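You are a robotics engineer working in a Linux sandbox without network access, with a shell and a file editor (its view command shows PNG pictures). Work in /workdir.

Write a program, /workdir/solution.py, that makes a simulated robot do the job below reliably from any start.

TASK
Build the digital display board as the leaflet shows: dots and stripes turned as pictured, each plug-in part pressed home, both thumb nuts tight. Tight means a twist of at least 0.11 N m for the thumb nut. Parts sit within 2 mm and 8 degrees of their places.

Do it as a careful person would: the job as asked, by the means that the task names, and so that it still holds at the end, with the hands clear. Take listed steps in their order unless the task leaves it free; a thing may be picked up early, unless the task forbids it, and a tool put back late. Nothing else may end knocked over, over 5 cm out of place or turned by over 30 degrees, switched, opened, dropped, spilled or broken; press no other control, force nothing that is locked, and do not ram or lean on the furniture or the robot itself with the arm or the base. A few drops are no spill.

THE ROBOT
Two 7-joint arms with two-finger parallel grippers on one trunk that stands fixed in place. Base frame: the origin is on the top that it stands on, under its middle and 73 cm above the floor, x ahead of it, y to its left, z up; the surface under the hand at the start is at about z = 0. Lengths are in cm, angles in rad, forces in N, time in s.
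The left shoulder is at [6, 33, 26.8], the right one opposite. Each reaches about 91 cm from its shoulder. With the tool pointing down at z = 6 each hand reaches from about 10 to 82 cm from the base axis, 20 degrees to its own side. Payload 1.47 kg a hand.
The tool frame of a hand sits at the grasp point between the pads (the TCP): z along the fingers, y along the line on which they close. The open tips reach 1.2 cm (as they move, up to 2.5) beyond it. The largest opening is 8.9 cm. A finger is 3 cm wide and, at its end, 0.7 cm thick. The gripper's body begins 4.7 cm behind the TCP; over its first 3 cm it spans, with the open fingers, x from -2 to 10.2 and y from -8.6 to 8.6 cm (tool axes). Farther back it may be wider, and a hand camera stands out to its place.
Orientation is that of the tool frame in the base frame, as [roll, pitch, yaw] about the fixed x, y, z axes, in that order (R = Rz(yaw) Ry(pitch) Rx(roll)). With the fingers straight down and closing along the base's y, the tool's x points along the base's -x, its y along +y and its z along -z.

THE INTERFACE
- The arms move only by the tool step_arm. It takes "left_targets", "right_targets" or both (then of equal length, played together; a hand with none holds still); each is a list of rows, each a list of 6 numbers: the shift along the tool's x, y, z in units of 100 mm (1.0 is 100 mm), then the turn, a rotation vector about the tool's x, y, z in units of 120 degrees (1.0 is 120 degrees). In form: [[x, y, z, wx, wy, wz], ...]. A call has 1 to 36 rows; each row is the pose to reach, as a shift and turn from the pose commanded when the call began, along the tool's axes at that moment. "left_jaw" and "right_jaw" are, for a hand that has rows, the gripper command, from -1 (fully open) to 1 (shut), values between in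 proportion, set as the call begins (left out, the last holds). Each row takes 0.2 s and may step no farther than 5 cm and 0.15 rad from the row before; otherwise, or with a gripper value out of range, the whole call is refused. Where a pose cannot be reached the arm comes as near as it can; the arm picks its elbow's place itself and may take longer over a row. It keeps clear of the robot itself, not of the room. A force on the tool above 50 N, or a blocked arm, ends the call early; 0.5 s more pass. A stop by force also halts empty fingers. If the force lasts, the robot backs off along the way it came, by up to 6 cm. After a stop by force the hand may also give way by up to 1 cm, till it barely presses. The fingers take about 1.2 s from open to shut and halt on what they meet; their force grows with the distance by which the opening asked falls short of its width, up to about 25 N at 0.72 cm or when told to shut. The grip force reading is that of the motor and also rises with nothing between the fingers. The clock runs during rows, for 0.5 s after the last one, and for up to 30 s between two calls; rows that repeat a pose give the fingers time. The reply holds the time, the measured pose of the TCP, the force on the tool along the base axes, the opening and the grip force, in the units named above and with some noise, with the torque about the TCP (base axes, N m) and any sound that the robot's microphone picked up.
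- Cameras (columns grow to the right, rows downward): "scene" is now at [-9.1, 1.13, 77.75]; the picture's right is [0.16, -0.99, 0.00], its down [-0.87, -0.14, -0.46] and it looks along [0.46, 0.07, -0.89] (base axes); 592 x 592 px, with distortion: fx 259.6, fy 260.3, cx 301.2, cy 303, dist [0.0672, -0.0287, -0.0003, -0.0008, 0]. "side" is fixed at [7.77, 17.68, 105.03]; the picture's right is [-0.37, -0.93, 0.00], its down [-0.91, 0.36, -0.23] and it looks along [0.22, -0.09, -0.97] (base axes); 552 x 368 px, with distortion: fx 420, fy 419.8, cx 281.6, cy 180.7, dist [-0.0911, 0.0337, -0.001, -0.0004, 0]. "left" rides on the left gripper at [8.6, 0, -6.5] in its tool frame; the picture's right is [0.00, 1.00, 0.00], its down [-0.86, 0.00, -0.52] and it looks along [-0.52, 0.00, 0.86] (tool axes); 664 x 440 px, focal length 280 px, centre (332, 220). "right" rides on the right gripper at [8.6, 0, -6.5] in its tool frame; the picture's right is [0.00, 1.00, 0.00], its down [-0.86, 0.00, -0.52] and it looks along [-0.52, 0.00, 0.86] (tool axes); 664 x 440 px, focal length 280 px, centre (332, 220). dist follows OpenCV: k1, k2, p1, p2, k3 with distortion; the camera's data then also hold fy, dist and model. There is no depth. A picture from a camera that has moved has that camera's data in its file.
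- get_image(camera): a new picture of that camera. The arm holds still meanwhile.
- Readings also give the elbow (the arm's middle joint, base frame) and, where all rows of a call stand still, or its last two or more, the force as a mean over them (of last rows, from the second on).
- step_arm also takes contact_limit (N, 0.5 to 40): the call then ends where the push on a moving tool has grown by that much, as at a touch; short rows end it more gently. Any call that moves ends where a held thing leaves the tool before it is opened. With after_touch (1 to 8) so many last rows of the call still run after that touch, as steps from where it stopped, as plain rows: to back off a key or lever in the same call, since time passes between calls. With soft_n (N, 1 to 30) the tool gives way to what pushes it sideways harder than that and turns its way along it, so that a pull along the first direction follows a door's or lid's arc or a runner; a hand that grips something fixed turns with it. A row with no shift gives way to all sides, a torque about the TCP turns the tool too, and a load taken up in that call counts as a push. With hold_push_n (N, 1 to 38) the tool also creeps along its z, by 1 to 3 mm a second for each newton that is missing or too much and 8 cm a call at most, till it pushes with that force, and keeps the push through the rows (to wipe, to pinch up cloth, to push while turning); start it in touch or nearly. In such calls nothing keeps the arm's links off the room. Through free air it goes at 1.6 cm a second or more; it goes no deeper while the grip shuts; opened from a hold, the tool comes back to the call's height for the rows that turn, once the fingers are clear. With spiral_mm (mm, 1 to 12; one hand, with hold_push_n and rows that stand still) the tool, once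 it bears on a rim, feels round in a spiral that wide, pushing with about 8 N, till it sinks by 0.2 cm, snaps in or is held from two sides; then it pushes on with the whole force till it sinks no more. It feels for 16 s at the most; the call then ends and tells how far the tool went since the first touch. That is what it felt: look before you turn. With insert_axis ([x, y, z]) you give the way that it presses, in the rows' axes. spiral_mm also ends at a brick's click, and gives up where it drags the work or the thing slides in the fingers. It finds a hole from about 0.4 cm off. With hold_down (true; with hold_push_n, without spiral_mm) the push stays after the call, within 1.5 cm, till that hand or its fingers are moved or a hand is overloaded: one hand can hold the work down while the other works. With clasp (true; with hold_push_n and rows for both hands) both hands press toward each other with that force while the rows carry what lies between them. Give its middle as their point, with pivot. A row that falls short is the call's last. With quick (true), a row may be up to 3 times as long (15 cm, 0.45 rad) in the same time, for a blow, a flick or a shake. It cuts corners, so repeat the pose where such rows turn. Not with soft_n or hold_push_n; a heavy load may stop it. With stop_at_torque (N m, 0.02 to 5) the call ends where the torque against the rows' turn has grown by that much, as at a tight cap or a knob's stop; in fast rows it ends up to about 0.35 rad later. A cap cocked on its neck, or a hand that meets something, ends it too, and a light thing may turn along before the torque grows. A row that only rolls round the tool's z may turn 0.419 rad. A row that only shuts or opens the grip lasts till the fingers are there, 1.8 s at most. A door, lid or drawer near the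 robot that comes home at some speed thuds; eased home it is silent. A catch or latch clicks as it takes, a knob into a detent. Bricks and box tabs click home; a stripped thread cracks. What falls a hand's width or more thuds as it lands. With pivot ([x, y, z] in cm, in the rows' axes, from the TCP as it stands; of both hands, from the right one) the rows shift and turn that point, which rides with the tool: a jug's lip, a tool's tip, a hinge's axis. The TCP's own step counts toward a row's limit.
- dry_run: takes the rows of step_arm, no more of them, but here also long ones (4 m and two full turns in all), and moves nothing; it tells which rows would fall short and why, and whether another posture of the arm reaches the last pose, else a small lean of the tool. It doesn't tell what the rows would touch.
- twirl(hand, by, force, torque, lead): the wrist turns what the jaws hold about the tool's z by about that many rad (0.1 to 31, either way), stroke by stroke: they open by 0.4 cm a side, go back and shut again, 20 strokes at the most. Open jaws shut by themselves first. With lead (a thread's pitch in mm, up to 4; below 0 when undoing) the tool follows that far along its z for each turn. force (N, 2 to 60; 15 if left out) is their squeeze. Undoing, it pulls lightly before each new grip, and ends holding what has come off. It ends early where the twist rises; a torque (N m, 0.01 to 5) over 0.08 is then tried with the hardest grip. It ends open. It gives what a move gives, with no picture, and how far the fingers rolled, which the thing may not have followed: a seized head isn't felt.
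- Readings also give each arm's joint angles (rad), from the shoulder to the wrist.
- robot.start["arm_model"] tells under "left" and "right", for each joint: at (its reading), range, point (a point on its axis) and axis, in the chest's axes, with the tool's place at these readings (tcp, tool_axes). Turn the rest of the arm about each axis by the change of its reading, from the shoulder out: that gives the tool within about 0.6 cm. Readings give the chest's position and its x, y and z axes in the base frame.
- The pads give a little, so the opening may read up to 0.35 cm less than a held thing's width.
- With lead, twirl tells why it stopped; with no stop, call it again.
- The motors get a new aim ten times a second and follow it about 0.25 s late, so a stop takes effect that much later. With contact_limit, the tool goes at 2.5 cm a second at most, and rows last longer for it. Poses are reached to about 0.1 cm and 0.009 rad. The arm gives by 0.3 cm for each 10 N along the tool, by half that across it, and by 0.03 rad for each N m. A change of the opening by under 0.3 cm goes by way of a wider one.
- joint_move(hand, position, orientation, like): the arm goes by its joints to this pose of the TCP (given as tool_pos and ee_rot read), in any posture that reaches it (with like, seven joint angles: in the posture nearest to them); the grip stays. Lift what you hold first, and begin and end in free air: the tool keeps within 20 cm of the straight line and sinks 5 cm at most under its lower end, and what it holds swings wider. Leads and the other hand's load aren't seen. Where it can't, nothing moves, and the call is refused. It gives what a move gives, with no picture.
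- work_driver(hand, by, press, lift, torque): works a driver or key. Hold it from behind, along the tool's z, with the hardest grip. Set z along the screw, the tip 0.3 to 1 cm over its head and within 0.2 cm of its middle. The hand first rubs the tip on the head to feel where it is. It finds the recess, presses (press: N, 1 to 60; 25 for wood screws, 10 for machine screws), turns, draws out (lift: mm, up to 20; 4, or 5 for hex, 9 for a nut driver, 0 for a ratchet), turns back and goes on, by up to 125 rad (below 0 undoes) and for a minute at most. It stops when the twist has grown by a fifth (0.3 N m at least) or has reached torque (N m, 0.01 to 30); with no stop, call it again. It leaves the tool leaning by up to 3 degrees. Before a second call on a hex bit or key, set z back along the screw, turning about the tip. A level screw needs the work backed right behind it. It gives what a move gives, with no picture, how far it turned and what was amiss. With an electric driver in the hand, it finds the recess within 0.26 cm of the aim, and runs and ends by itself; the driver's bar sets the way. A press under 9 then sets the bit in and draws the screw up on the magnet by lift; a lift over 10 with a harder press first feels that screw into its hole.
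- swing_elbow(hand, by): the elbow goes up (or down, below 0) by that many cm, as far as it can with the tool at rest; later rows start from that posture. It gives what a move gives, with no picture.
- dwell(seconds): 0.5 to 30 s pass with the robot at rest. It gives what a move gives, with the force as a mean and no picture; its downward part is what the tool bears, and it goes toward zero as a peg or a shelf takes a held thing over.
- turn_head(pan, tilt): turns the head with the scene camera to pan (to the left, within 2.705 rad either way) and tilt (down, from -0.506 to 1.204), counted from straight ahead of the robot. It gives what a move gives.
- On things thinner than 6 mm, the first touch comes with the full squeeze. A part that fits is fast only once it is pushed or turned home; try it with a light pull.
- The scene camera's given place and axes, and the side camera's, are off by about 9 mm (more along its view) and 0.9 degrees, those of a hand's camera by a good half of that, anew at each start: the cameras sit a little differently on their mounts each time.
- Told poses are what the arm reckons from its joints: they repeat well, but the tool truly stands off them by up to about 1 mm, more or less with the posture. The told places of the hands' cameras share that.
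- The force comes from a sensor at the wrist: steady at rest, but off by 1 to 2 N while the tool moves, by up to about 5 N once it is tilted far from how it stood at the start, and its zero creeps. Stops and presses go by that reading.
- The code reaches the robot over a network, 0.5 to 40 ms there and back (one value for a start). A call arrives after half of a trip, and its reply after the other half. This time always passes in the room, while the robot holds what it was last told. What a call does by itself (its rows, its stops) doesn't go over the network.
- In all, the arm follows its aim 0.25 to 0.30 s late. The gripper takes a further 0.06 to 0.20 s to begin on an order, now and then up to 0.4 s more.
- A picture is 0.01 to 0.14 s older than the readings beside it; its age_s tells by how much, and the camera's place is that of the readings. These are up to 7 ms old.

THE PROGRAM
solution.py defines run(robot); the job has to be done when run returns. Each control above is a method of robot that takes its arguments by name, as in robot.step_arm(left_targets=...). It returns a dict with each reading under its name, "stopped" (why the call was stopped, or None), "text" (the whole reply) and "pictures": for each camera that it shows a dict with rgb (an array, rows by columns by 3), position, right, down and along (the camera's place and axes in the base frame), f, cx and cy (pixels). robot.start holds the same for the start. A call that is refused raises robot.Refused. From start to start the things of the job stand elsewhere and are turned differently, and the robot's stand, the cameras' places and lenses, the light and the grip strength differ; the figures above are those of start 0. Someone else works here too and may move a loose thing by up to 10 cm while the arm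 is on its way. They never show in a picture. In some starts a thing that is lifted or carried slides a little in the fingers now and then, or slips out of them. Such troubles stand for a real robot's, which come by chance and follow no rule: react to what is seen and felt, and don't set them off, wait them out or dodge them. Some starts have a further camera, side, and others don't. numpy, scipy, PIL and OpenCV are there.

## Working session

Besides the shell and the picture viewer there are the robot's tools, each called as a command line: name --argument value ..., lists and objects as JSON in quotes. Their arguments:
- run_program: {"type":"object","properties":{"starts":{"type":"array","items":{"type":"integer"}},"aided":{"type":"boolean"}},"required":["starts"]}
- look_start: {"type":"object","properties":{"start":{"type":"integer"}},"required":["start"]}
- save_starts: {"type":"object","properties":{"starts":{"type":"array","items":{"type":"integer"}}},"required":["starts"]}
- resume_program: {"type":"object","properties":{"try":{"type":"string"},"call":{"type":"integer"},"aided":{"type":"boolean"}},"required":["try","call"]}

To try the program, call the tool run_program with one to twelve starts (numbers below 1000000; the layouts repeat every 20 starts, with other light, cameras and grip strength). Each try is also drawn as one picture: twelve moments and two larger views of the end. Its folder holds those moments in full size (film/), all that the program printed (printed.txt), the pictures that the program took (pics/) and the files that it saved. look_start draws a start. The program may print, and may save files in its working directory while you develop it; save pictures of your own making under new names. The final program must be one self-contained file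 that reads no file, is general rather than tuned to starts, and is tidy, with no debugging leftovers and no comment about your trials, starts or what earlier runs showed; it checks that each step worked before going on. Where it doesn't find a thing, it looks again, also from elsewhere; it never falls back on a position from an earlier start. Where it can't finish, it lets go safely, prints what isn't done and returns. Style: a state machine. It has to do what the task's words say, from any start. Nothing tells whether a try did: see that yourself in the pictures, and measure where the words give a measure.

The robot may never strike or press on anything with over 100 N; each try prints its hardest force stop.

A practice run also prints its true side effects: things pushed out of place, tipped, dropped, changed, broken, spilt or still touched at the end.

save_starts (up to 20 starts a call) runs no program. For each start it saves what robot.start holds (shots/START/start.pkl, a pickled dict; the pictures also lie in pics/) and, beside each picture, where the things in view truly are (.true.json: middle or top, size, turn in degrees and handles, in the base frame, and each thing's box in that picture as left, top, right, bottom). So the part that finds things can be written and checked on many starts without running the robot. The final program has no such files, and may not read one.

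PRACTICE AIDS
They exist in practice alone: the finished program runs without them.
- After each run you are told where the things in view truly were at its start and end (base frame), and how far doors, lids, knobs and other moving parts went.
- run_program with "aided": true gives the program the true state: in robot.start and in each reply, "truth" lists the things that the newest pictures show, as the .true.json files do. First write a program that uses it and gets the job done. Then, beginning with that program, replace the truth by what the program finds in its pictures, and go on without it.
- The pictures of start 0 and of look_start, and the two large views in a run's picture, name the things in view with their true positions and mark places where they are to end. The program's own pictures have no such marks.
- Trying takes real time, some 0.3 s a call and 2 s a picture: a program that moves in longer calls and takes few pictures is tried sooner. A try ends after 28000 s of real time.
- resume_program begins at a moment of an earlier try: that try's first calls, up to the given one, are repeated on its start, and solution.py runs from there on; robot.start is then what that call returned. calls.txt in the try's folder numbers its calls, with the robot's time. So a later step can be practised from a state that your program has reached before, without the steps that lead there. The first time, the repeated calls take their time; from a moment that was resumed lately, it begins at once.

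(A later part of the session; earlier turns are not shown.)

View /workdir/v/ends.png

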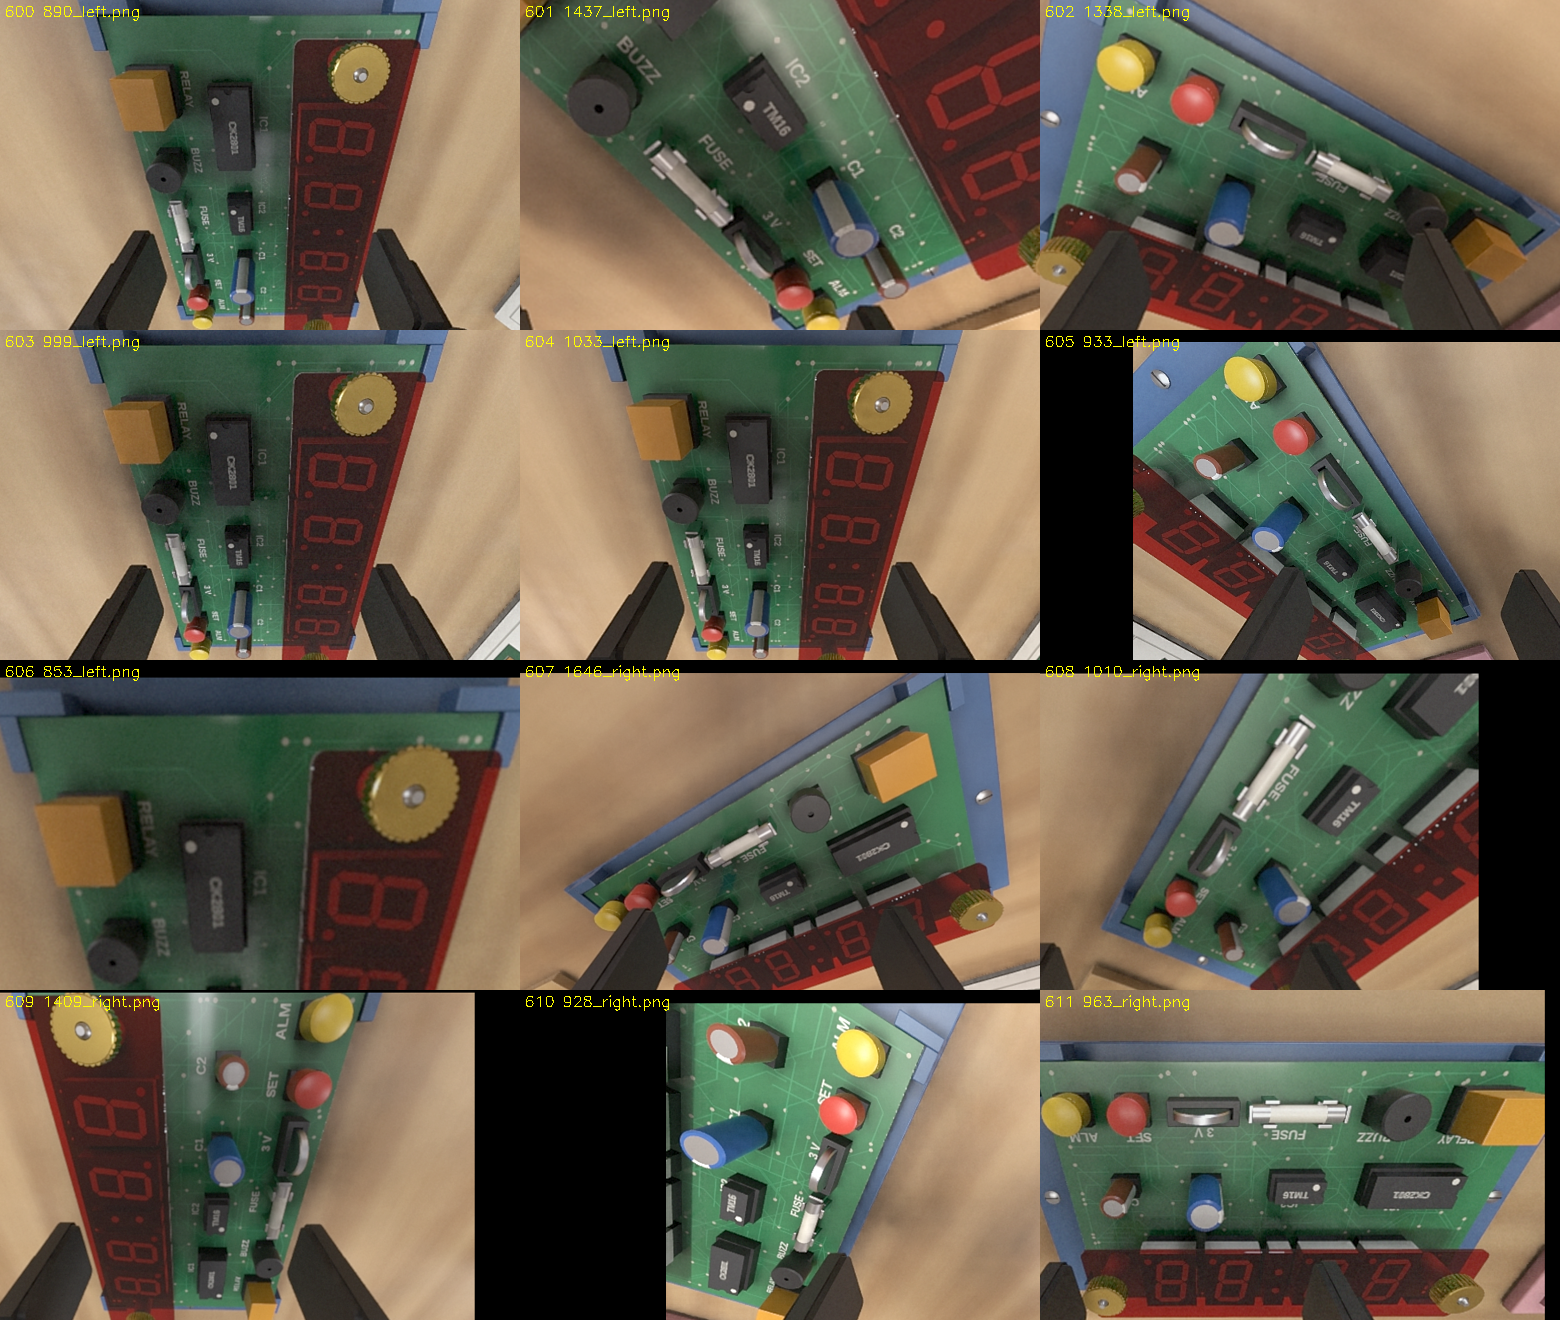

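```bash
cd /workdir; cat src/e_view.py src/f_fit.py
```

```text
# ----------------------------------------------------------------------------
# Pictures
# ----------------------------------------------------------------------------

# How each paint looks: mean and spread of log red/green, log green/blue and log brightness against the table nearby.
LOOKS = {
    "wood": [(0.25, 0.29, 0.0, 0.03, 0.04, 0.08, 0.97), (0.22, 0.21, -0.03, 0.03, 0.05, 0.14, 0.03)],
    "pine": [(0.23, 0.31, 0.02, 0.03, 0.04, 0.11, 1.0)],
    "pink": [(0.39, -0.05, 0.08, 0.03, 0.03, 0.1, 1.0)],
    "green": [(-0.41, 0.29, -0.43, 0.07, 0.04, 0.1, 0.49), (-0.58, 0.38, -0.44, 0.06, 0.04, 0.1, 0.31),
              (-0.23, 0.18, -0.32, 0.08, 0.05, 0.19, 0.2)],
    "navy": [(-0.2, -0.3, -0.33, 0.04, 0.04, 0.11, 0.52), (-0.11, -0.22, -0.36, 0.04, 0.04, 0.12, 0.48)],
    "paper": [(0.03, 0.02, 0.25, 0.04, 0.04, 0.2, 1.0)],
    "print": [(0.03, 0.02, 0.25, 0.04, 0.04, 0.2, 0.5), (-0.3, 0.2, -0.3, 0.3, 0.2, 0.4, 0.5)],
    "black": [(0.05, -0.01, -0.62, 0.03, 0.03, 0.17, 0.79), (0.18, 0.15, -0.44, 0.04, 0.06, 0.31, 0.16),
              (0.06, 0.02, -0.13, 0.03, 0.03, 0.33, 0.06)],
    "face": [(0.07, 0.02, -0.6, 0.04, 0.04, 0.16, 0.67), (0.08, 0.05, 0.07, 0.03, 0.03, 0.35, 0.33)],
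    "white": [(0.06, 0.04, 0.49, 0.03, 0.03, 0.14, 0.87), (0.06, 0.03, -0.35, 0.03, 0.03, 0.33, 0.13)],
    "grey": [(0.07, 0.02, 0.38, 0.03, 0.04, 0.17, 0.84), (0.0, -0.08, 0.12, 0.04, 0.04, 0.31, 0.16)],
    "text": [(0.04, 0.02, 0.02, 0.02, 0.03, 0.17, 0.76), (0.05, 0.0, -0.51, 0.03, 0.03, 0.16, 0.24)],
    "red": [(0.95, 0.14, -0.35, 0.08, 0.06, 0.13, 0.6), (0.61, 0.13, -0.11, 0.17, 0.11, 0.22, 0.4)],
    "yellow": [(0.2, 0.94, 0.13, 0.03, 0.14, 0.12, 0.71), (0.17, 0.58, 0.27, 0.05, 0.18, 0.15, 0.29)],
    "orange": [(0.41, 0.79, 0.04, 0.04, 0.14, 0.13, 0.76), (0.32, 0.42, 0.16, 0.04, 0.09, 0.18, 0.24)],
    "blue": [(-0.29, -0.52, -0.25, 0.08, 0.05, 0.14, 0.45), (-0.11, -0.39, -0.05, 0.07, 0.08, 0.2, 0.23),
             (0.06, -0.16, 0.16, 0.08, 0.13, 0.25, 0.14), (-0.02, -0.56, -0.15, 0.1, 0.07, 0.15, 0.18)],
    "brown": [(0.54, 0.21, -0.43, 0.07, 0.06, 0.14, 0.64), (0.28, 0.11, 0.0, 0.09, 0.07, 0.19, 0.36)],
    "stripe": [(0.06, 0.0, 0.45, 0.04, 0.05, 0.15, 0.92), (0.0, -0.18, 0.13, 0.04, 0.07, 0.25, 0.08)],
    "metal": [(0.06, 0.01, 0.31, 0.04, 0.04, 0.2, 0.68), (0.17, 0.16, 0.12, 0.03, 0.05, 0.21, 0.27),
              (-0.06, -0.02, -0.08, 0.07, 0.09, 0.29, 0.05)],
    "lid": [(0.2, 0.14, 0.14, 0.04, 0.07, 0.15, 0.52), (0.07, -0.01, 0.41, 0.03, 0.05, 0.18, 0.48)],
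    "nylon": [(0.07, 0.04, 0.4, 0.03, 0.04, 0.14, 0.7), (0.12, 0.12, 0.31, 0.03, 0.04, 0.19, 0.3)],
    "wire": [(0.2, 0.15, -0.07, 0.04, 0.06, 0.22, 0.55), (0.08, 0.01, 0.39, 0.04, 0.05, 0.23, 0.29),
             (0.12, -0.1, -0.2, 0.1, 0.1, 0.24, 0.16)],
    "mirror": [(0.16, 0.2, 0.32, 0.03, 0.03, 0.13, 0.6), (0.16, 0.2, 0.32, 0.03, 0.03, 0.13, 0.3),
               (0.09, 0.04, 0.42, 0.03, 0.04, 0.13, 0.1)],
    "brass": [(0.25, 0.66, -0.09, 0.03, 0.08, 0.21, 0.79), (0.05, 0.29, 0.55, 0.05, 0.22, 0.14, 0.21)],
    "knurl": [(0.37, 0.9, -0.2, 0.03, 0.13, 0.13, 0.57), (0.24, 0.45, 0.16, 0.04, 0.16, 0.13, 0.43)],
    "glass": [(1.05, 0.16, -1.33, 0.02, 0.07, 0.16, 0.5), (0.92, 0.11, -1.1, 0.1, 0.09, 0.24, 0.2),
              (0.56, 0.04, -1.2, 0.13, 0.05, 0.22, 0.3)],
    "hole": [(0.05, 0.06, -0.11, 0.03, 0.04, 0.47, 0.77), (0.26, 0.73, -0.39, 0.05, 0.15, 0.29, 0.23)],
    "pit": [(0.05, -0.01, -1.05, 0.03, 0.03, 0.38, 0.91), (0.57, -0.08, -0.74, 0.11, 0.03, 0.35, 0.09)],
    "pins": [(0.16, 0.14, -0.16, 0.03, 0.04, 0.29, 0.55), (0.12, 0.05, -0.58, 0.04, 0.05, 0.25, 0.1),
             (0.25, 0.3, -0.05, 0.04, 0.06, 0.19, 0.1), (0.06, 0.02, 0.42, 0.04, 0.04, 0.22, 0.2), (0.08, 0.05, 0.9, 0.04, 0.05, 0.22, 0.05)],
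}
PAINTS = list(LOOKS)
# Shade darkens a paint, tints it like the table and blurs its hue. Odds of each depth of it on level, slanted and upright faces:
SHADES, SHADE_BLURS = (np.outer([0, 0.25, 0.5, 0.75, 1, 1.25], change) for change in ([0.11, 0.13, -0.7], [0.06, 0.06, 0]))
SHADE_ODDS = np.array([[0.85, 0.1, 0.03, 0.012, 0.005, 0.003], [0.3, 0.3, 0.2, 0.12, 0.06, 0.02], [0.03, 0.08, 0.17, 0.3, 0.3, 0.12]])
# The large surfaces by which the light is judged (table, foam, board, fixture): mean look and spread of the hue.
GROUNDS = np.float32([[0.25, 0.3, 0, 0.035, 0.04], [0.39, -0.04, 0.06, 0.04, 0.04], [-0.45, 0.33, -0.45, 0.16, 0.08], [-0.16, -0.26, -0.38, 0.07, 0.06]])

# Colours are binned, more finely near that of the table; the last bin stands for pixels that tell nothing.
BINS = np.array([44, 44, 28])
BIN_MIDDLE, BIN_SCALE, BIN_STEP = np.array([0.2, 0.2, -0.3]), np.array([0.2, 0.2, 1.0]), np.array([0.1, 0.11, 0.085])
BLIND = BINS.prod()


def colour_bins(features):
    index = np.clip(np.arcsinh((features - BIN_MIDDLE) / BIN_SCALE) / BIN_STEP + BINS / 2, 0, BINS - 1).astype(np.uint16)
    return ((index[..., 0] * BINS[1] + index[..., 1]) * BINS[2] + index[..., 2]).astype(np.uint16)


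def paint_costs():
    """For each paint, slope of the face and colour bin, how unlikely the face is to look like that."""
    scales = [BIN_MIDDLE[i] + BIN_SCALE[i] * np.sinh((np.arange(BINS[i]) + 0.5 - BINS[i] / 2) * BIN_STEP[i]) for i in range(3)]
    table = np.zeros((len(PAINTS), len(SHADE_ODDS), BLIND + 1), np.float32)
    for rows, blobs in zip(table, LOOKS.values()):
        blobs = np.array(blobs)
        means, spreads = blobs[:, :3] + SHADES[:, None], np.hypot(blobs[:, 3:6], SHADE_BLURS[:, None])
        bells = [np.exp(-0.5 * ((scales[i] - means[..., i, None]) / spreads[..., i, None]) ** 2) / spreads[..., i, None] for i in range(3)]
        density = np.einsum("k,ska,skb,skc->sabc", blobs[:, 6], *bells).reshape(len(SHADES), -1)
        rows[:, :-1] = -np.log(SHADE_ODDS @ density + 3)
    return table.reshape(-1, BLIND + 1)


COSTS = paint_costs()


def look_of(paints, upward):
    """The rows of COSTS for paints on faces whose normals have these upward parts."""
    return 3 * paints + (upward < 0.85) + (upward < 0.3)


def log_colour(rgb):
    r, g, b = cv2.split(np.log(cv2.GaussianBlur(rgb.astype(np.float32), (0, 0), 0.6) + 8))
    return cv2.merge([r - g, g - b, (r + 2 * g + b) / 4])


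def colour_cast(colour):
    """By how much a picture's hues are off, going by the table, the paper and the other large surfaces."""
    chroma = colour[::5, ::5, :2][colour[::5, ::5, 2] > np.log(55)]
    hues = np.arange(-1.2, 1.21, 0.02)
    counts = np.histogram2d(*chroma.T, [hues, hues])[0].astype(np.float32)
    grid = np.stack(np.meshgrid(hues[20:-20], hues[20:-20], indexing="ij"), -1)
    surfaces = np.vstack([GROUNDS, LOOKS["paper"][0][:5]])
    odds = np.exp(-0.5 * (((grid[:, :, None] - surfaces[:, :2]) / surfaces[:, 3:]) ** 2).sum(3)) @ [60, 10, 8, 8, 35]
    fit = cv2.matchTemplate(counts, np.log1p(odds).astype(np.float32), cv2.TM_CCORR)
    casts = grid[:len(fit), :len(fit)] + 0.41
    cast = casts.reshape(-1, 2)[np.argmax(fit * np.exp(-np.sum(casts ** 2, 2)))]
    table = np.linalg.norm(chroma - GROUNDS[0, :2] - cast, axis=1) < 0.08
    return np.float32(np.median(chroma[table], axis=0) - GROUNDS[0, :2] if table.any() else cast)


def told_pose(picture):
    axes = np.array([picture["right"], picture["down"], picture["along"]], float).T
    return pose(picture["position"], Rotation.from_matrix(axes).as_matrix())


class Camera:
    """A hand camera: where the robot says it is mounted, how far off it truly sits, and its colour cast."""

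    def __init__(self, picture, tool):
        self.told_mount = inv(tool) @ told_pose(picture)
        self.error = np.eye(4)
        self.focal, self.centre = float(picture["f"]), np.float32([picture["cx"], picture["cy"]]) - 0.5
        self.casts = []

    def balance(self, colour):
        """Take the colour cast out of a picture, going by this and the first few others."""
        if len(self.casts) < 9:
            self.casts.append(colour_cast(colour))
        colour[..., :2] -= np.median(self.casts, axis=0)


class View:
    """A picture from a hand camera, with what is known to be in the way."""

    def __init__(self, picture, camera, tool, opening, balls, held=None):
        self.rgb = np.asarray(picture["rgb"])
        self.smooth = cv2.GaussianBlur(self.rgb, (0, 0), 0.7)
        self.camera, self.opening, self.balls = camera, opening, balls
        self.tool, self.held = tool, held
        self.size = np.array(self.rgb.shape[1::-1])
        self.blocked = self.colours = self.bins = self.ground = None
        self.develop()

    eye = property(lambda self: self.tool @ self.camera.told_mount @ self.camera.error)

    def develop(self):
        self.blocked = self._blocked()
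        self.colours = self._colours()

    def pixels(self, local):
        return local[..., :2] / np.maximum(local[..., 2:], 0.5) * self.camera.focal + self.camera.centre

    def project(self, points):
        return self.pixels(apply(inv(self.eye), points))

    def rays(self, pixels):
        flat = (np.asarray(pixels, float) - self.camera.centre) / self.camera.focal
        return unit(np.concatenate([flat, np.ones_like(flat[..., :1])], -1)) @ self.eye[:3, :3].T

    def at_height(self, pixels, z):
        rays, origin = self.rays(pixels), self.eye[:3, 3]
        return origin + rays * (z - origin[2]) / np.minimum(rays[..., 2:], -1e-3)

    def offsets(self, pixels):
        """Places in the flattened picture; those outside it fall on its blind border."""
        u, v = (np.clip(pixels[..., i] + 0.5, 0, self.size[i] - 1).astype(np.int32) for i in (0, 1))
        return v * np.int32(self.size[0]) + u

    def sees(self, points):
        return ~self.blocked.ravel()[self.offsets(self.project(points))]

    def grid(self, step):
        return np.stack(np.meshgrid(*[(np.arange(n // step) + 0.5) * step - 0.5 for n in self.size]), -1)

    def enlarged(self, coarse):
        return cv2.resize(coarse, tuple(self.size), interpolation=cv2.INTER_LINEAR)

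    def draw(self, canvas, solids, T, value=None):
        """Fill in the faces that the solids turn to the camera, with the value or their paints."""
        local = inv(self.eye) @ T
        eye = inv(local)[:3, 3]
        for solid in solids:
            corners = apply(local, solid.corners)
            for k in np.flatnonzero(solid.normals @ eye > solid.offsets):
                loop = in_front(corners[solid.faces[k]])
                if len(loop) > 2:
                    outline = np.round(self.pixels(loop) * 8).astype(np.int32)
                    look = look_of(PAINTS.index(solid.paints[k]), T[2, :3] @ solid.normals[k])
                    cv2.fillConvexPoly(canvas, outline, int(look) if value is None else value, shift=3)

    def expect(self, things):
        """Work out how well the table and the things on it, as (shape, pose) from the bottom up, explain each pixel."""
        self.bins = self.colours.copy()
        paints = np.full(self.bins.shape, look_of(PAINTS.index("wood"), 1), np.uint8)
        for shape, T in things:
            self.draw(paints, shape.in_drawing_order(apply(inv(T), self.eye[:3, 3])), T)
        near = np.ones((3, 3), np.uint8)
        layers = paints, cv2.dilate(paints, near), cv2.erode(paints, near)
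        self.ground = np.minimum.reduce([COSTS[layer, self.bins] for layer in layers]).astype(np.float16)
        for shape, T in things:
            if shape is LEAFLET:
                self.overlook(shape.solids, shifted(T, -0.3 * T[:3, 0]))
        return paints

    def overlook(self, solids, T):
        """From now on the pixels that show these solids tell nothing."""
        mask = np.zeros(self.bins.shape, np.uint8)
        self.draw(mask, solids, T, 1)
        covered = cv2.dilate(mask, np.ones((5, 5), np.uint8)) > 0
        self.bins[covered], self.ground[covered] = BLIND, 0

    def _blocked(self):
        """The pixels that show the robot itself or what it holds."""
        rays = self.rays(self.grid(4))
        reach = self.balls[:, :3] - self.eye[:3, 3]
        along = rays @ reach.T
        arms = ((np.sum(reach ** 2, 1) - along ** 2 < self.balls[:, 3] ** 2) & (along > 0)).any(2)
        mask = self.enlarged(arms.astype(np.uint8))
        self.draw(mask, STAND.solids, np.eye(4), 1)
        self.draw(mask, finger_solids(self.opening), self.tool, 1)
        if self.held:
            self.draw(mask, self.held[0].shape.solids, self.tool @ self.held[1], 1)
        mask = cv2.dilate(mask, np.ones((9, 9) if self.camera.error[:3, 3].any() else (29, 29), np.uint8))
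        mask[[0, -1]] = mask[:, [0, -1]] = 1
        return mask > 0

    def _colours(self):
        """Each pixel's colour, with the light that falls there taken out."""
        colour = log_colour(self.rgb)
        self.camera.balance(colour)
        small = colour[2::4, 2::4]
        match = np.exp(-0.25 * (((small[:, :, None, :2] - GROUNDS[:, :2]) / GROUNDS[:, 3:]) ** 2).sum(3))
        samples, trust = small[..., 2] - GROUNDS[match.argmax(2), 2], match.max(2) * ~self.blocked[2::4, 2::4]
        light = np.full_like(samples, np.sum(samples * trust) / (trust.sum() + 1e-6))
        for blur, slack in ((12, 1.0), (5, 0.35), (3, 0.2)):
            weight = trust * np.exp(-0.5 * ((samples - light) / slack) ** 2)
            light = (cv2.GaussianBlur(samples * weight, (0, 0), blur) + 0.02 * light) / (cv2.GaussianBlur(weight, (0, 0), blur) + 0.02)
        colour[..., 2] -= self.enlarged(light)
        return np.where(self.blocked, BLIND, colour_bins(colour)).astype(np.uint16)


def in_front(loop, near=1.0):
    """The part of a polygon, in camera axes, that lies in front of the camera."""
    if loop[:, 2].min() >= near:
        return loop
    kept = []
    for a, b in zip(loop, np.roll(loop, -1, 0)):
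        if a[2] >= near:
            kept.append(a)
        if (a[2] < near) != (b[2] < near):
            kept.append(a + (b - a) * (near - a[2]) / (b[2] - a[2]))
    return np.array(kept)

# ----------------------------------------------------------------------------
# Fitting shapes to pictures
# ----------------------------------------------------------------------------

RANDOM = np.random.default_rng(0)


def nudged(T, centre, moves):
    """The pose T after each of the moves: a shift and a rotation vector about the centre, in base axes."""
    moves = np.atleast_2d(moves)
    turns = Rotation.from_rotvec(moves[:, 3:]).as_matrix()
    poses = np.tile(np.eye(4), (len(moves), 1, 1))
    poses[:, :3, :3] = turns @ T[:3, :3]
    poses[:, :3, 3] = turns @ (T[:3, 3] - centre) + centre + moves[:, :3]
    return poses


def likeness(views, shape, poses, step, shaded=False):
    """How much better than the ground behind it the shape explains the pictures at each pose, and its area in them.

    With `shaded`, faces that the shape itself hides are left out; that is slower.
    """
    points, areas, paints = shape.skin(step)
    poses = np.reshape(poses, (-1, 4, 4))
    score, area, whole = np.zeros((3, len(poses)))
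    batch = 1 + 60000 // len(points)
    for some in (slice(i, i + batch) for i in range(0, len(poses), batch)):
        looks = look_of(paints, poses[some, 2, :3] @ unit(areas).T) * (BLIND + 1)
        for view in views:
            local = (inv(view.eye) @ poses[some]).astype(np.float32)
            seen = points @ local[:, :3, :3].transpose(0, 2, 1) + local[:, None, :3, 3]
            eyes = -np.einsum("nab,na->nb", local[:, :3, :3], local[:, :3, 3])
            weight = np.maximum(0, eyes @ areas.T - np.sum(areas * points, 1)) * view.camera.focal ** 2 / np.maximum(seen[..., 2], 3) ** 3
            if shaded:
                weight *= [~shape.hides(points, eye) for eye in eyes]
            at = view.offsets(view.pixels(seen))
            bins = view.bins.ravel()[at]
            score[some] += np.sum(weight * (view.ground.ravel()[at] - COSTS.ravel()[looks + bins]), 1)
            area[some] += np.sum(weight * (bins != BLIND), 1)
            whole[some] += weight.sum(1)
    return score, np.maximum(area, whole / 2)


def climb(score, T, centre, play, rounds=8, tries=100):
    """The best pose near T, found by drawing poses ever closer round the best ones so far."""
    mean, cover = np.zeros(6), play.T @ play
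    for _ in range(rounds):
        moves = np.vstack([mean, RANDOM.multivariate_normal(mean, cover, tries)])
        best = moves[np.argsort(-score(nudged(T, centre, moves)))[:tries // 8]]
        cover = 0.3 * cover + 0.7 * (best - mean).T @ (best - mean) / len(best)
        mean = best.mean(0)
    return nudged(T, centre, mean)[0]


class Outline:
    """The edges of a shape as they are found in a picture, within `reach` pixels of where its pose puts them."""

    def __init__(self, view, shape, T, reach, others=(), among=None, with_print=False):
        self.view = view
        points, steps, one, two, paints, printed = shape.edges
        eye = apply(inv(T), view.eye[:3, 3])
        first, second = np.sum(one * (eye - points), 1) > 0, np.sum(two * (eye - points), 1) > 0
        keep = ((first ^ second) | (first & second & (paints[:, 0] != paints[:, 1]))) & (~printed | (with_print or reach < 2.5))
        keep &= among(points) if among else view.sees(apply(T, points))
        for blocker, place, grow in [(shape, T, -0.005), *[(*other, 0.08) for other in others]]:
            keep[keep] = ~blocker.hides(apply(inv(place) @ T, points[keep]), apply(inv(place), view.eye[:3, 3]), grow)
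        self.points = points[keep]
        self.pixels = view.project(apply(T, self.points))
        along = view.project(apply(T, self.points + steps[keep])) - self.pixels
        self.normals = unit(along)[:, ::-1] * [1, -1]
        self.lengths = np.minimum(np.linalg.norm(along, axis=1), 4)
        self.weights, self.slopes = self.lengths, np.zeros((0, 1))
        if keep.any():
            self._search(unit(along), reach)

    def _search(self, along, reach):
        across = np.arange(-reach - 1, reach + 1.1, 0.5)
        line = self.pixels[:, None] + across[:, None] * self.normals[:, None]
        lines = [(line + k * along[:, None]).astype(np.float32) for k in (-1, 0, 1)]
        profile = sum(cv2.remap(self.view.smooth, places, None, cv2.INTER_LINEAR).astype(np.float32) for places in lines)
        slope = self.slopes = np.linalg.norm(profile[:, 2:] - profile[:, :-2], axis=2) / (profile[:, 1:-1].mean((1, 2)) + 90)[:, None]
        peaks = slope[:, 1:-1] * (slope[:, 1:-1] >= np.maximum(slope[:, 2:], slope[:, :-2]))
        i = (peaks * np.exp(-0.5 * (across[2:-2] / reach) ** 2)).argmax(1)
        rows = np.arange(len(i))
        before, top, after = (slope[rows, i + k] for k in range(3))
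        offset = across[2 + i] + np.clip(0.25 * (before - after) / np.minimum(before - 2 * top + after, -1e-6), -0.5, 0.5)
        self.pixels = self.pixels + offset[:, None] * self.normals
        self.weights = self.lengths * np.clip((peaks[rows, i] - 0.03) / 0.08, 0, 1)

    def misses(self, T):
        return np.sum((self.view.project(apply(T, self.points)) - self.pixels) * self.normals, 1)


def share_found(outlines, poses):
    found = sum(outline.weights @ np.exp(-outline.misses(T) ** 2) for outline, T in zip(outlines, poses))
    return found / (sum(outline.lengths.sum() for outline in outlines) + 1e-6)


def descend(misses, weights, spread, scale, guess=0):
    """The values, each about zero within its spread, that make the misses least. Misses over `scale` count little."""
    spread = np.asarray(spread, float)
    guess = guess + np.zeros(len(spread))
    start = misses(guess)
    slopes = np.stack([(misses(guess + 1e-3 * row) - start) / 1e-3 for row in np.diag(spread)], 1)
    x = guess / spread
    start = start - slopes @ x
    for _ in range(5):
        trust = 0.1 * weights / (scale ** 2 + (start + slopes @ x) ** 2)
        x = -np.linalg.solve((slopes.T * trust) @ slopes + np.eye(len(x)), (slopes.T * trust) @ start)
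    return x * spread


def snug(views, shape, T, play, reaches=(3, 2, 1.5), others=(), among=None):
    """The pose near T at which the edges fit best, and the share of the edges that are found there."""
    start, centre, x = T, apply(T, shape.centre), 0
    for reach in reaches:
        outlines = [Outline(view, shape, T, reach, others, among) for view in views]

        def misses(values):
            moved = nudged(start, centre, values @ play)[0]
            return np.concatenate([outline.misses(moved) for outline in outlines])

        x = descend(misses, np.concatenate([outline.weights for outline in outlines]), np.ones(len(play)), reach / 4, x)
        T = nudged(start, centre, x @ play)[0]
    return T, share_found(outlines, [T] * len(outlines))


def lined_up(views, shape, T, span, others=()):
    """The pose T shifted over the table, by up to the span, to where the most of its edges lie on edges in the pictures."""
    shifts = np.stack(np.meshgrid(*[np.linspace(-span, span, 25)] * 2), -1).reshape(-1, 2)
    scores = np.zeros(len(shifts))
    for view in views:
        outline = Outline(view, shape, T, 16, others, with_print=True)
        rates = np.array([outline.misses(shifted(T, 0.1 * axis)) - outline.misses(T) for axis in (X, Y)]) / 0.1
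        plain = np.clip((outline.slopes - 0.03) / 0.15, 0, 1)
        at = np.clip(np.round(2 * shifts @ rates + (plain.shape[1] - 1) / 2), 0, plain.shape[1] - 1).astype(int)
        scores += plain[np.arange(len(plain)), at] @ outline.lengths
    return shifted(T, np.r_[shifts[scores.argmax()], 0])


def level(shift, turn):
    """The play of a thing that stays flat on the table: each row is a likely move, as `nudged` takes it."""
    return np.diag([shift, shift, 0, 0, 0, turn])[[0, 1, 5]]


def free(shift, turn):
    return np.diag([shift] * 3 + [turn] * 3)


def difference(a, b):
    """The shift and the rotation vector that lead from the pose b to a, in base axes."""
    return np.r_[a[:3, 3] - b[:3, 3], rotvec(a[:3, :3] @ b[:3, :3].T)]


def calibrate(camera, views, board):
    """Find how the camera truly sits, from pictures that show the fingers and the board with the hand turned different ways.

    Returns the board's pose, and the least share of edges found on the board or the fingers.
    """
    sightings, shares = [], []
    for view in views:
        T = climb(lambda poses: likeness([view], BOARD, poses, 0.5)[0], board, board[:3, 3], level(1.2, 0.04))
        T = climb(lambda poses: likeness([view], BOARD, poses, 0.4)[0], T, T[:3, 3], np.diag([0.2, 0.2, 0.5, 0.015, 0.015, 0.01]), 6, 60)
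        T, share = snug([view], BOARD, T, free(0.3, 0.02), (5, 3, 2, 1.5))
        sightings.append(inv(view.eye) @ T)
        shares.append(share)
    fingers = [Shape(finger_solids(view.opening), 0.08) for view in views]
    spread = np.r_[free(0.4, 0.006).diagonal(), 1, 1, 0.04]
    x = np.zeros(len(spread))
    for reach in (0, 9, 6, 4, 2.5, 1.5, 1.5):
        outlines = [Outline(view, shape, view.tool, reach, among=lambda p: p[:, 2] > fingertip(view.opening) - 2.8)
                    for view, shape in zip(views, fingers) if reach]

        def misses(values):
            camera.error, place = twist(values[:6]), board @ twist(np.r_[values[6:8], 0, 0, 0, values[8]])
            apart = [difference(view.eye @ T, place) / free(0.05, 0.002).diagonal() * (reach + 1) / 12 for view, T in zip(views, sightings)]
            return np.concatenate(apart + [outline.misses(outline.view.tool) for outline in outlines])

        weights = np.concatenate([np.full(6 * len(views), 90)] + [outline.weights / 3 for outline in outlines])
        x = descend(misses, weights, spread, (reach + 1) / 4 if reach else 3, x)
        misses(x)
    for view in views:
        view.develop()
    return board @ twist(np.r_[x[6:8], 0, 0, 0, x[8]]), min(np.median(shares), share_found(outlines, [view.tool for view in views]))
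```

```bash
cd /workdir; cat src/g_arm.py src/h_scene.py
```

```text
# ----------------------------------------------------------------------------
# Moving the arms
# ----------------------------------------------------------------------------

TALLEST, CRUISE_HEIGHT = 4.9, 8.5
ROOM_MARGIN, HAND_MARGIN, ARM_MARGIN = 1.2, 0.5, 2.0
JOINT_STRETCH = 0.7  # over a longer stretch the robot may choose a posture of its own
LEAST_AGILITY, LEAST_SLACK = 0.115, 0.06  # nearer to a singular posture or a joint's limit, the elbow may swing by itself
OPEN_AIR = np.array([36, 0, 20])
CAMERA_PLACE, CAMERA_TILT = np.array([8.6, 0, -6.4]), 31.2


class Trouble(Exception):
    """A step did not work; the state machine decides how to go on."""


class NoWay(Trouble):
    """An arm can't get to where it should be."""


class Slipped(Trouble):
    """A part has left the fingers."""

    def __init__(self, arm):
        super().__init__("the part slipped out of the fingers")
        self.place = arm.pose[:3, 3]


def between(a, b, shift_step, turn_step, long_way=False):
    """Poses from a (left out) to b, evenly spaced. The turn about the vertical may go the long way round."""
    turn = b[:3, :3] @ a[:3, :3].T
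    spin = np.arctan2(turn[1, 0] - turn[0, 1], turn[0, 0] + turn[1, 1])
    tip = rotvec(rot(Z, -np.degrees(spin)) @ turn)
    if long_way:
        spin -= np.copysign(2 * np.pi, spin)
    shift = b[:3, 3] - a[:3, 3]
    n = int(max(np.linalg.norm(shift) / shift_step, np.hypot(spin, np.linalg.norm(tip)) / turn_step)) + 1
    return [pose(a[:3, 3] + t * shift, rot(Z, np.degrees(t * spin)) @ twist(np.r_[0, 0, 0, t * tip])[:3, :3] @ a[:3, :3])
            for t in np.arange(1, n + 1) / n]


def through(poses, shift_step=3.5, turn_step=0.135):
    return [T for a, b in zip(poses, poses[1:]) for T in between(a, b, shift_step, turn_step)]


def hand_gap(room, poses):
    """The least gap between the room and the hand at any of the poses."""
    poses = np.reshape(poses, (-1, 4, 4))
    return (room.distance(HAND_BALLS[:, :3] @ poses[:, :3, :3].transpose(0, 2, 1) + poses[:, None, :3, 3]) - HAND_BALLS[:, 3]).min()


def lowest(T, balls=HAND_BALLS):
    return (apply(T, balls[:, :3])[:, 2] - balls[:, 3]).min()


def outward(T):
    """A level step away from an arm's column that the fingertips at T are near; farther off it shrinks to nothing."""
    apart = min(apply(T, fingertip(1) * Z) * [1, 1, 0] - POSTS[1:], key=np.linalg.norm)
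    return unit(apart) * np.clip((13.5 - np.linalg.norm(apart)) / 2.5, 0, 1)


def way_up(room, T, height=CRUISE_HEIGHT):
    """Poses from T to one where the whole hand is above that height; near a post they also lead away from it."""
    rise = max(0.0, height - lowest(T))
    apart = min(T[:3, 3] * [1, 1, 0] - POSTS, key=np.linalg.norm)
    if np.linalg.norm(apart) > 22 or rise == 0:
        return [T, shifted(T, rise * Z)]
    enough, ways = min(2 * HAND_MARGIN, hand_gap(room, T) - 0.1), []
    for first, away in product(np.minimum(rise, [2.5, np.clip(2.7 - lowest(T), 0.3, 2.5)]), (0, 3, 6, 9)):
        clear = shifted(T, first * (Z + outward(T)))
        way = [T, clear, shifted(clear, (rise - first) * Z + away * unit(apart))]
        ways.append((min(hand_gap(room, through(way, 1.0)) - enough, (hand_gap(room, way[2]) - 3) / 10), way))
        if ways[-1][0] > 0:
            break
    return max(ways, key=lambda pair: pair[0])[1]


def looking(point, distance, side, lean, off=0.0):
    """The tool pose whose camera sees the point from that distance, `off` degrees from its axis away from the fingers."""
    R = downward(side, lean)
    ray = R @ rot(Y, off - CAMERA_TILT) @ Z
    return pose(np.asarray(point) - distance * ray - R @ CAMERA_PLACE, R)


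class Arm:
    def __init__(self, rig, name):
        self.rig, self.name = rig, name
        self.chain = Chain(rig.reading["arm_model"][name], np.array(rig.reading["chest position"]))
        self.camera = Camera(rig.reading["pictures"][name], self.pose)
        self.aim = self.pose
        self.held, self.held_width = None, 0.0
        self.parked, self.out, self.unreached = None, True, []

    def _read(self, key):
        return np.array(self.rig.reading[f"{self.name}_{key}"], float)

    pose = property(lambda self: pose(self._read("tool_pos"), Rotation.from_euler("xyz", self._read("ee_rot")).as_matrix()))
    joints = property(lambda self: self._read("joint angles"))
    opening = property(lambda self: float(self._read("opening")))
    force = property(lambda self: self._read("ft_force"))
    torque = property(lambda self: self._read("ft_torque"))
    other = property(lambda self: self.rig.arms["right" if self.name == "left" else "left"])

    def look(self):
        """A view from the hand's camera. The arm rests in free air then, so later moves count from where it truly stands."""
        self.aim = self.pose
        picture = self.rig.robot.get_image(camera=self.name)["pictures"][self.name]
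        return View(picture, self.camera, self.pose, self.opening, self.balls_in_sight(), self.held)

    def holds(self, width):
        return width - min(0.35, 0.6 * width) < self.opening < width + 0.15

    def _check_grip(self):
        if self.held and not self.holds(self.held_width):
            raise Slipped(self)

    def balls_in_sight(self):
        """Spheres (x, y, z, radius) round what the camera may see of the arms."""
        centres, radii = self.spheres(self.joints)
        others, _ = self.other.spheres(self.other.joints)
        return np.vstack([np.c_[centres[0], radii][:-len(HAND_BALLS) - 4], np.c_[others[0], radii + 1.5]])

    # -- plain moves

    def follow(self, poses, width=None, rest=0, **options):
        """Go through the poses, one to a row. Tells why the robot stopped, if it did."""
        poses, self.out = list(poses) + [poses[-1]] * rest, True
        if width is not None:
            options[f"{self.name}_jaw"] = float(np.clip(1 - 2 * width / FULL_OPENING, -1, 1))
        while poses:
            rows = []
            for T in poses[:36]:
                step = inv(self.aim) @ T
                turn = rotvec(step[:3, :3])
                if rows and np.linalg.norm(turn) > 2.9:
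                    break
                rows.append([float(v) for v in np.r_[step[:3, 3] / 10, turn / np.radians(120)]])
            reply = self.rig.call("step_arm", **{f"{self.name}_targets": rows}, **options)
            stopped = reply["stopped"] or ("it fell short" if "out of reach" in reply["text"] else None)
            if stopped and "line" in stopped:
                line = through([self.aim, self.aim, *poses[:len(rows)]], 0.02)
                self.aim = min(line, key=lambda T: np.linalg.norm(T[:3, 3] - self._read("tool_pos")))
            else:
                self.aim = self.pose if stopped else poses[len(rows) - 1]
            poses = poses[len(rows):]
            self._check_grip()
            if stopped:
                return stopped
        return None

    def glide(self, *poses, step=3.5, **options):
        return self.follow(through([self.aim, *poses], step), **options)

    def stay(self, rows=1, **options):
        return self.follow([self.aim] * rows, **options)

    # -- moves that keep clear of the room

    def spheres(self, q):
        centres, radii = self.chain.spheres(q)
        tools = self.chain.tool_at(q)
        hand = np.einsum("nab,kb->nka", tools[:, :3, :3], HAND_BALLS[:, :3]) + tools[:, None, :3, 3]
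        return np.concatenate([centres, hand], 1), np.r_[radii, HAND_BALLS[:, 3]]

    def clearance(self, q):
        """The least gap, at each posture, to the room, the arm's own upper part and the other arm as it will stand by then."""
        centres, radii = self.spheres(q)
        gaps = self.rig.room.distance(centres) - radii
        links = slice(2, -len(HAND_BALLS))
        gap = np.minimum(gaps[:, links].min(1), gaps[:, links.stop:].min(1) + ROOM_MARGIN - HAND_MARGIN)
        gap = np.minimum(gap, self.rig.relief.under_balls(centres[:, links], radii[links]).min(1) + 0.5)
        wrist = links.stop - 3
        own = np.linalg.norm(centres[:, wrist:, None] - centres[:, None, :5], axis=-1) - radii[wrist:, None] - radii[:5]
        gap = np.minimum(gap, own.min((1, 2)) - 0.8)
        other = self.other
        leaving = other is self.rig.busy and other.parked is not None and not other.held
        others, other_radii = other.spheres(other.parked if leaving else other.joints)
        apart = cdist(centres.reshape(-1, 3), others[0]).reshape(len(centres), len(radii), -1) - radii[:, None] - other_radii - ARM_MARGIN
        apart[:, links.stop:, links.stop:] += ARM_MARGIN
        return np.minimum(gap, apart.min((1, 2)))

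    def headroom(self, T, width=None):
        """How far the hand at T, with what it holds, is above anything that may stand on the table."""
        tips = [*finger_ends(self.opening), *finger_ends(self.opening if width is None else width)]
        if self.held:
            tips += list(apply(self.held[1], self.held[0].shape.corners))
        return min(apply(T, tips)[:, 2].min(), lowest(T, HAND_BALLS[:-HAND_TIPS])) - TALLEST

    def track(self, q, poses):
        """The postures (n x rows x 7) that the arm takes along the poses from the postures q, and which get through."""
        q = np.atleast_2d(q)
        path, good = [], np.ones(len(q), bool)
        for T in poses:
            after, reached = self.chain.solve(np.tile(T, (len(q), 1, 1)), q, rounds=8)
            good &= reached & (np.abs(after - q).max(1) < 0.8)
            path.append(after)
            q = after
            if not good.any():
                break
        return np.stack(path, 1), good

    def strain(self, q, poses):
        """How awkward it is to go through the poses from each of the postures q; infinite where it can't be done."""
        path, good = self.track(q, poses)
        if not good.any():
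            return np.full(len(good), np.inf)
        gap, agility, slack = (measure(path.reshape(-1, 7)).reshape(len(path), -1).min(1)
                               for measure in (self.clearance, self.chain.agility, self.chain.slack))
        cost = (np.abs(path[:, -1, 2]) + 0.8 * np.abs(path[:, -1, 4]) + np.maximum(0, 5 - gap)
                + 8 * np.maximum(0, 0.2 - slack) + 25 * np.maximum(0, 0.22 - agility) + (path[:, -1, 5] < 0))
        return np.where(good & (gap > ROOM_MARGIN) & (agility > LEAST_AGILITY + 0.025) & (slack > LEAST_SLACK + 0.01), cost, np.inf)

    def best_postures(self, poses):
        """Postures above the first pose from which all the poses are reached, the easiest first, and their strain."""
        way = way_up(self.rig.room, poses[0])
        q = self.chain.postures(poses[0]) if hand_gap(self.rig.room, poses) > HAND_MARGIN else np.zeros((0, 7))
        if len(q):
            path, good = self.track(q, through(way))
            q = path[good, -1]
        if not len(q):
            return q, np.zeros(0)
        cost = self.strain(q, way[-1:] + through([*way[::-1], *poses[1:]]))
        order = [i for i in np.argsort(cost) if np.isfinite(cost[i])]
        return q[order], cost[order]

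    def reach_cost(self, *poses):
        for T, other in product(self.unreached, poses):
            apart = difference(T, other)
            if np.linalg.norm(apart[:2]) < 2 and abs(apart[2]) < 10 and np.linalg.norm(apart[3:]) < 0.3:
                return np.inf
        cost = self.best_postures(poses)[1]
        return cost[0] if len(cost) else np.inf

    def _safe(self, path):
        """Whether a path of postures keeps off singular ones, joint limits and the room, or at least comes no closer than it starts."""
        path = np.vstack([self.joints, path])
        limits = (self.chain.agility, LEAST_AGILITY, 0.005), (self.chain.slack, LEAST_SLACK, 0.005), (self.clearance, ROOM_MARGIN, 0.15)
        for measure, least, play in limits:
            values = measure(path)
            if values.min() < min(least, values[0] - play):
                return False
        return True

    def _go(self, poses, **options):
        stopped = self.follow(poses, **options)
        if stopped or np.linalg.norm(self.pose[:3, 3] - poses[-1][:3, 3]) > 0.6:
            self.unreached.append(poses[-1])
            raise Trouble(f"the {self.name} arm did not get through: {stopped or 'it fell short'}")

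    def rise(self):
        """Take the hand up above everything; on a slant where the elbow would else come near a wall."""
        way = way_up(self.rig.room, self.pose)
        if way[-1][2, 3] < self.pose[2, 3] + 0.3:
            return
        clear = shifted(self.pose, max(0.0, -self.headroom(self.pose)) * Z)
        slants = [[self.pose, clear, shifted(way[-1], rot(Z, turn) @ (far * X))] for far in (4, 8, 14) for turn in range(0, 360, 45)]
        for route in map(through, [way, *slants]):
            path, good = self.track(self.joints, route)
            if good[0] and self._safe(path[0]):
                return self._go(route)
        self._go(through(way, 0.5), contact_limit=10)

    def _route(self, target, then, width, limit):
        """Poses to the target that leave the arm with a strain under the limit; over the top unless the straight way is free."""
        up, down = way_up(self.rig.room, self.pose), way_up(self.rig.room, target)[::-1]
        routes = [through(up) + between(up[-1], down[0], 3.5, 0.135, way) + through(down) for way in (False, True)]
        if min(self.headroom(T, width) for T in through([self.pose, self.pose, target], 1.5, 0.1)) > -0.15:
            routes.insert(0, through([self.pose, target]))
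        onward = [target] + through([target, *then, *way_up(self.rig.room, [target, *then][-1])[1:]])
        for route in routes:
            path, good = self.track(self.joints, route)
            if good[0] and self._safe(path[0]) and self.strain(path[:, -1], onward)[0] < limit:
                return route
        return None

    def _take_up(self, postures, T):
        """Swing to one of the postures at T, or to one that leads there from the open."""
        way = through([T, shifted(T, 12 * unit(OPEN_AIR - T[:3, 3]))])
        paths, good = self.track(postures, way)
        return any(map(self._swing, [*postures, *[path[-1] for path in paths[good] if self._safe(path)]]))

    def travel(self, target, then=(), width=None):
        """Go to the target, in a posture from which the poses `then` can be reached."""
        postures, costs = self.best_postures([target, *then])
        route = self._route(target, then, width, costs[0] + 1.2 if len(costs) else np.inf)
        if not route and len(postures):
            self.rise()
            down = way_up(self.rig.room, target)[::-1]
            route = through([self.pose, *down]) if self._take_up(postures[:4], down[0]) else self._route(target, then, width, np.inf)
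        if not route:
            self.unreached += [target, *then]
            raise NoWay(f"the {self.name} arm finds no free way to {target[:3, 3].round(1)}")
        self._go(route, width=width, rest=1)

    def approach(self, target, then=(), width=None):
        """Go to a pose among the things on the table; the last stretch is slow and ends at a touch."""
        way = way_up(self.rig.room, target, lowest(target) - self.headroom(target, width))[::-1]
        self.travel(way[0], [*way[1:], *then], width)
        if way[0][2, 3] > target[2, 3] + 0.02:
            self._go(through(way, 0.5), contact_limit=6, rest=1)

    def travel_to_any(self, ways, width=None):
        """Go to the first pose of the handiest of the ways, each a list of poses, and give that way."""
        turns = [np.linalg.norm(rotvec((inv(self.aim) @ way[0])[:3, :3])) for way in ways]
        costs = np.array([self.reach_cost(*way) for way in ways]) + turns
        for i in np.argsort(costs)[:min(4, np.isfinite(costs).sum())]:
            try:
                self.travel(ways[i][0], ways[i][1:], width)
                return ways[i]
            except NoWay:
                pass
        raise NoWay(f"the {self.name} arm reaches none of the places that it should go to")

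    def park(self, places):
        """Get out of the other arm's way, in the same posture each time."""
        self.rise()
        if self.parked is None or not self._swing(self.parked):
            self.travel_to_any([[T] for T in places])
            self.parked = self.joints
        self.out = False

    def _airy(self, postures):
        """Whether the way by the joints through the postures keeps its distance and stays above the things on the table."""
        path = np.vstack([np.linspace(a, b, 2 + int(np.abs(b - a).max() / 0.08)) for a, b in zip([self.joints, *postures], postures)])
        centres, radii = self.spheres(path)
        return self._safe(path) and (centres[:, :, 2] - radii).min() > CRUISE_HEIGHT - 2.5

    def _swing(self, goal):
        """Change to a posture by the joints, straight or by way of postures with the hand in the open."""
        middle = (self.joints + goal) / 2
        raised = middle - [0, 0.3, 0, 0.1, 0, 0, 0]
        ahead = np.r_[self.chain.postures(pose(self.chain.shoulder + [30, -0.15 * self.chain.shoulder[1], -3], downward(0)))[0, :6], middle[6]]
        detours = np.linspace(self.joints, ahead, 40) + RANDOM.normal(0, 0.3, (40, 7))
        ways = [[goal], [raised, goal], [ahead, goal]]
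        for base, roll in product((middle, ahead), sorted((0, 2.7, -2.7), key=lambda roll: abs(roll - middle[4]))):
            wrists = [(wrist[4] * near + roll * (1 - near), np.copysign(0.8, wrist[5])) for wrist, near in ((self.joints, 1), (self.joints, 0), (goal, 0), (goal, 1))]
            ways.append([np.r_[base[0], -0.65, base[2], 2.3, wrist, middle[6]] for wrist in wrists] + [goal])
        ways += [[q, *rest] for q in detours for rest in ([goal], [ahead, goal]) if self.chain.slack(q) > 0.1]
        refusals = 0
        for way in ways:
            stops = np.vstack([np.linspace(a, b, 2 + int(np.abs(b - a).max() / JOINT_STRETCH))[1:] for a, b in zip([self.joints, *way], way)])
            if refusals < 3 and self._airy(stops):
                try:
                    for q in stops:
                        self._joint_move(q)
                    return True
                except self.rig.robot.Refused:
                    refusals += 1
        return False

    def _joint_move(self, q):
        T, self.out = self.chain.tool_at(q)[0], True
        reply = self.rig.call("joint_move", hand=self.name, position=T[:3, 3].tolist(), like=q.tolist(),
                              orientation=Rotation.from_matrix(T[:3, :3]).as_euler("xyz").tolist())
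        self.aim = self.pose if reply["stopped"] else T
        self._check_grip()
        if reply["stopped"] or np.abs(self.joints - q).max() > JOINT_STRETCH:
            raise Trouble(f"the {self.name} arm did not take its posture: {reply['stopped']}")


class Rig:
    """The robot with its latest readings, and the room as far as it is known."""

    def __init__(self, robot):
        self.robot, self.reading = robot, robot.start
        self.room = self.relief = self.busy = None
        self.snaps = 0
        self.arms = {name: Arm(self, name) for name in ("left", "right")}

    def call(self, control, **arguments):
        self.reading = getattr(self.robot, control)(**arguments)
        self.snaps += bool(re.search(r"heard:.*snap", self.reading["text"]))
        return self.reading

# ----------------------------------------------------------------------------
# Finding the fixtures
# ----------------------------------------------------------------------------

FACING_ROBOT = rot(Z, -90)
PLAN_STEP = 0.5
PLAN = np.stack(np.meshgrid(np.arange(-5, 70, PLAN_STEP), np.arange(-65, 60, PLAN_STEP), [0.0], indexing="ij"), -1)[:, :, 0]


def rough_board(pictures):
    """Where pictures of any camera show a green board with a navy rim, or None."""
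    green, navy, bare = np.zeros((3, *PLAN.shape[:2]), np.float32)
    for picture in pictures:
        local = apply(inv(told_pose(picture)), PLAN + 1.3 * Z)
        flat = local[..., :2] / np.maximum(local[..., 2:], 1)
        square = np.sum(flat ** 2, -1, keepdims=True)
        k1, k2 = picture.get("dist", (0, 0))[:2]
        pixels = flat * (1 + k1 * square + k2 * square ** 2) * picture["f"] + [picture["cx"], picture["cy"]]
        pixels = np.where((square < 2.2) & (local[..., 2:] > 1), pixels, -9).astype(np.float32)
        colour = log_colour(np.asarray(picture["rgb"]))
        a, b = cv2.split(cv2.remap(colour[..., :2] - colour_cast(colour), pixels, None, cv2.INTER_LINEAR))
        green += (a < -0.15) & (b > 0.05)
        navy += (a < -0.08) & (b < -0.15)
        bare += (a > 0.13) & (b > 0.18)

    def within(layer, length, width):
        size = int(length / PLAN_STEP) | 1, int(width / PLAN_STEP) | 1
        return cv2.boxFilter(layer, -1, size, normalize=False, borderType=cv2.BORDER_CONSTANT) * PLAN_STEP ** 2

    score = (2 * within(green, 19, 12) - within(green, 29, 20) + 2 * (within(navy, 24, 14) - within(navy, 17, 10))
             - within(bare, 22, 12))
    return pose(PLAN.reshape(-1, 3)[score.argmax()], FACING_ROBOT) if score.max() > 25 else None


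def evidence(views, paint, z):
    """For each point of the plan at the height z, how much better the paint explains it than what is known so far."""
    total, count = np.zeros((2, *PLAN.shape[:2]), np.float32)
    for view in views:
        at = view.offsets(view.project(PLAN + z * Z))
        bins = view.bins.ravel()[at]
        weight = (bins != BLIND) * (20 / np.linalg.norm(PLAN - view.eye[:3, 3], axis=2)) ** 4
        total += weight * (view.ground.ravel()[at] - COSTS[look_of(paint, 1), bins])
        count += weight
    return total / (count + 0.05)


def seek(views, shape, headings=range(0, 360, 5)):
    """Where a large thing stands on the table, and the share of its edges that are found there."""
    points, areas, paints = shape.skin(0.5)
    low = (areas[:, 2] > 0) & (points[:, 2] < 4)
    layers = {layer: evidence(views, *layer) for layer in set(zip(paints[low], np.round(points[low, 2] + 0.01)))}
    half = int(np.linalg.norm(points[low], axis=1).max() / PLAN_STEP) + 6
    starts = []
    for degrees in headings:
        cells = np.round(points @ rot(Z, degrees)[:2].T / PLAN_STEP).astype(int) + half
        score = 0
        for (paint, z), layer in layers.items():
            stencil = np.zeros((2 * half + 1, 2 * half + 1), np.float32)
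            chosen = low & (paints == paint) & (np.round(points[:, 2] + 0.01) == z)
            np.add.at(stencil, tuple(cells[chosen].T), areas[chosen, 2])
            stencil -= 0.8 * cv2.GaussianBlur(stencil, (0, 0), 3)
            score = score + cv2.filter2D(layer, -1, stencil, borderType=cv2.BORDER_CONSTANT)
        starts.append((score.max(), pose(PLAN.reshape(-1, 3)[score.argmax()], rot(Z, degrees))))
    fits = []
    for _ in range(2):
        if starts:
            T = max(starts, key=lambda start: start[0])[1]
            starts = [start for start in starts if angle_between(start[1][:3, 0], T[:3, 0]) > 45]
            near = sorted(views, key=lambda view: -view.sees(apply(T, points[low][::7])).sum())[:5]
            T = climb(lambda poses: likeness(near, shape, poses, 0.6)[0], T, T[:3, 3], level(0.5, 0.04), 6, 60)
            fits.append(snug(near, shape, T, level(0.3, 0.02), (5, 3, 2, 1.5)))
    return max(fits, key=lambda fit: fit[1])
```

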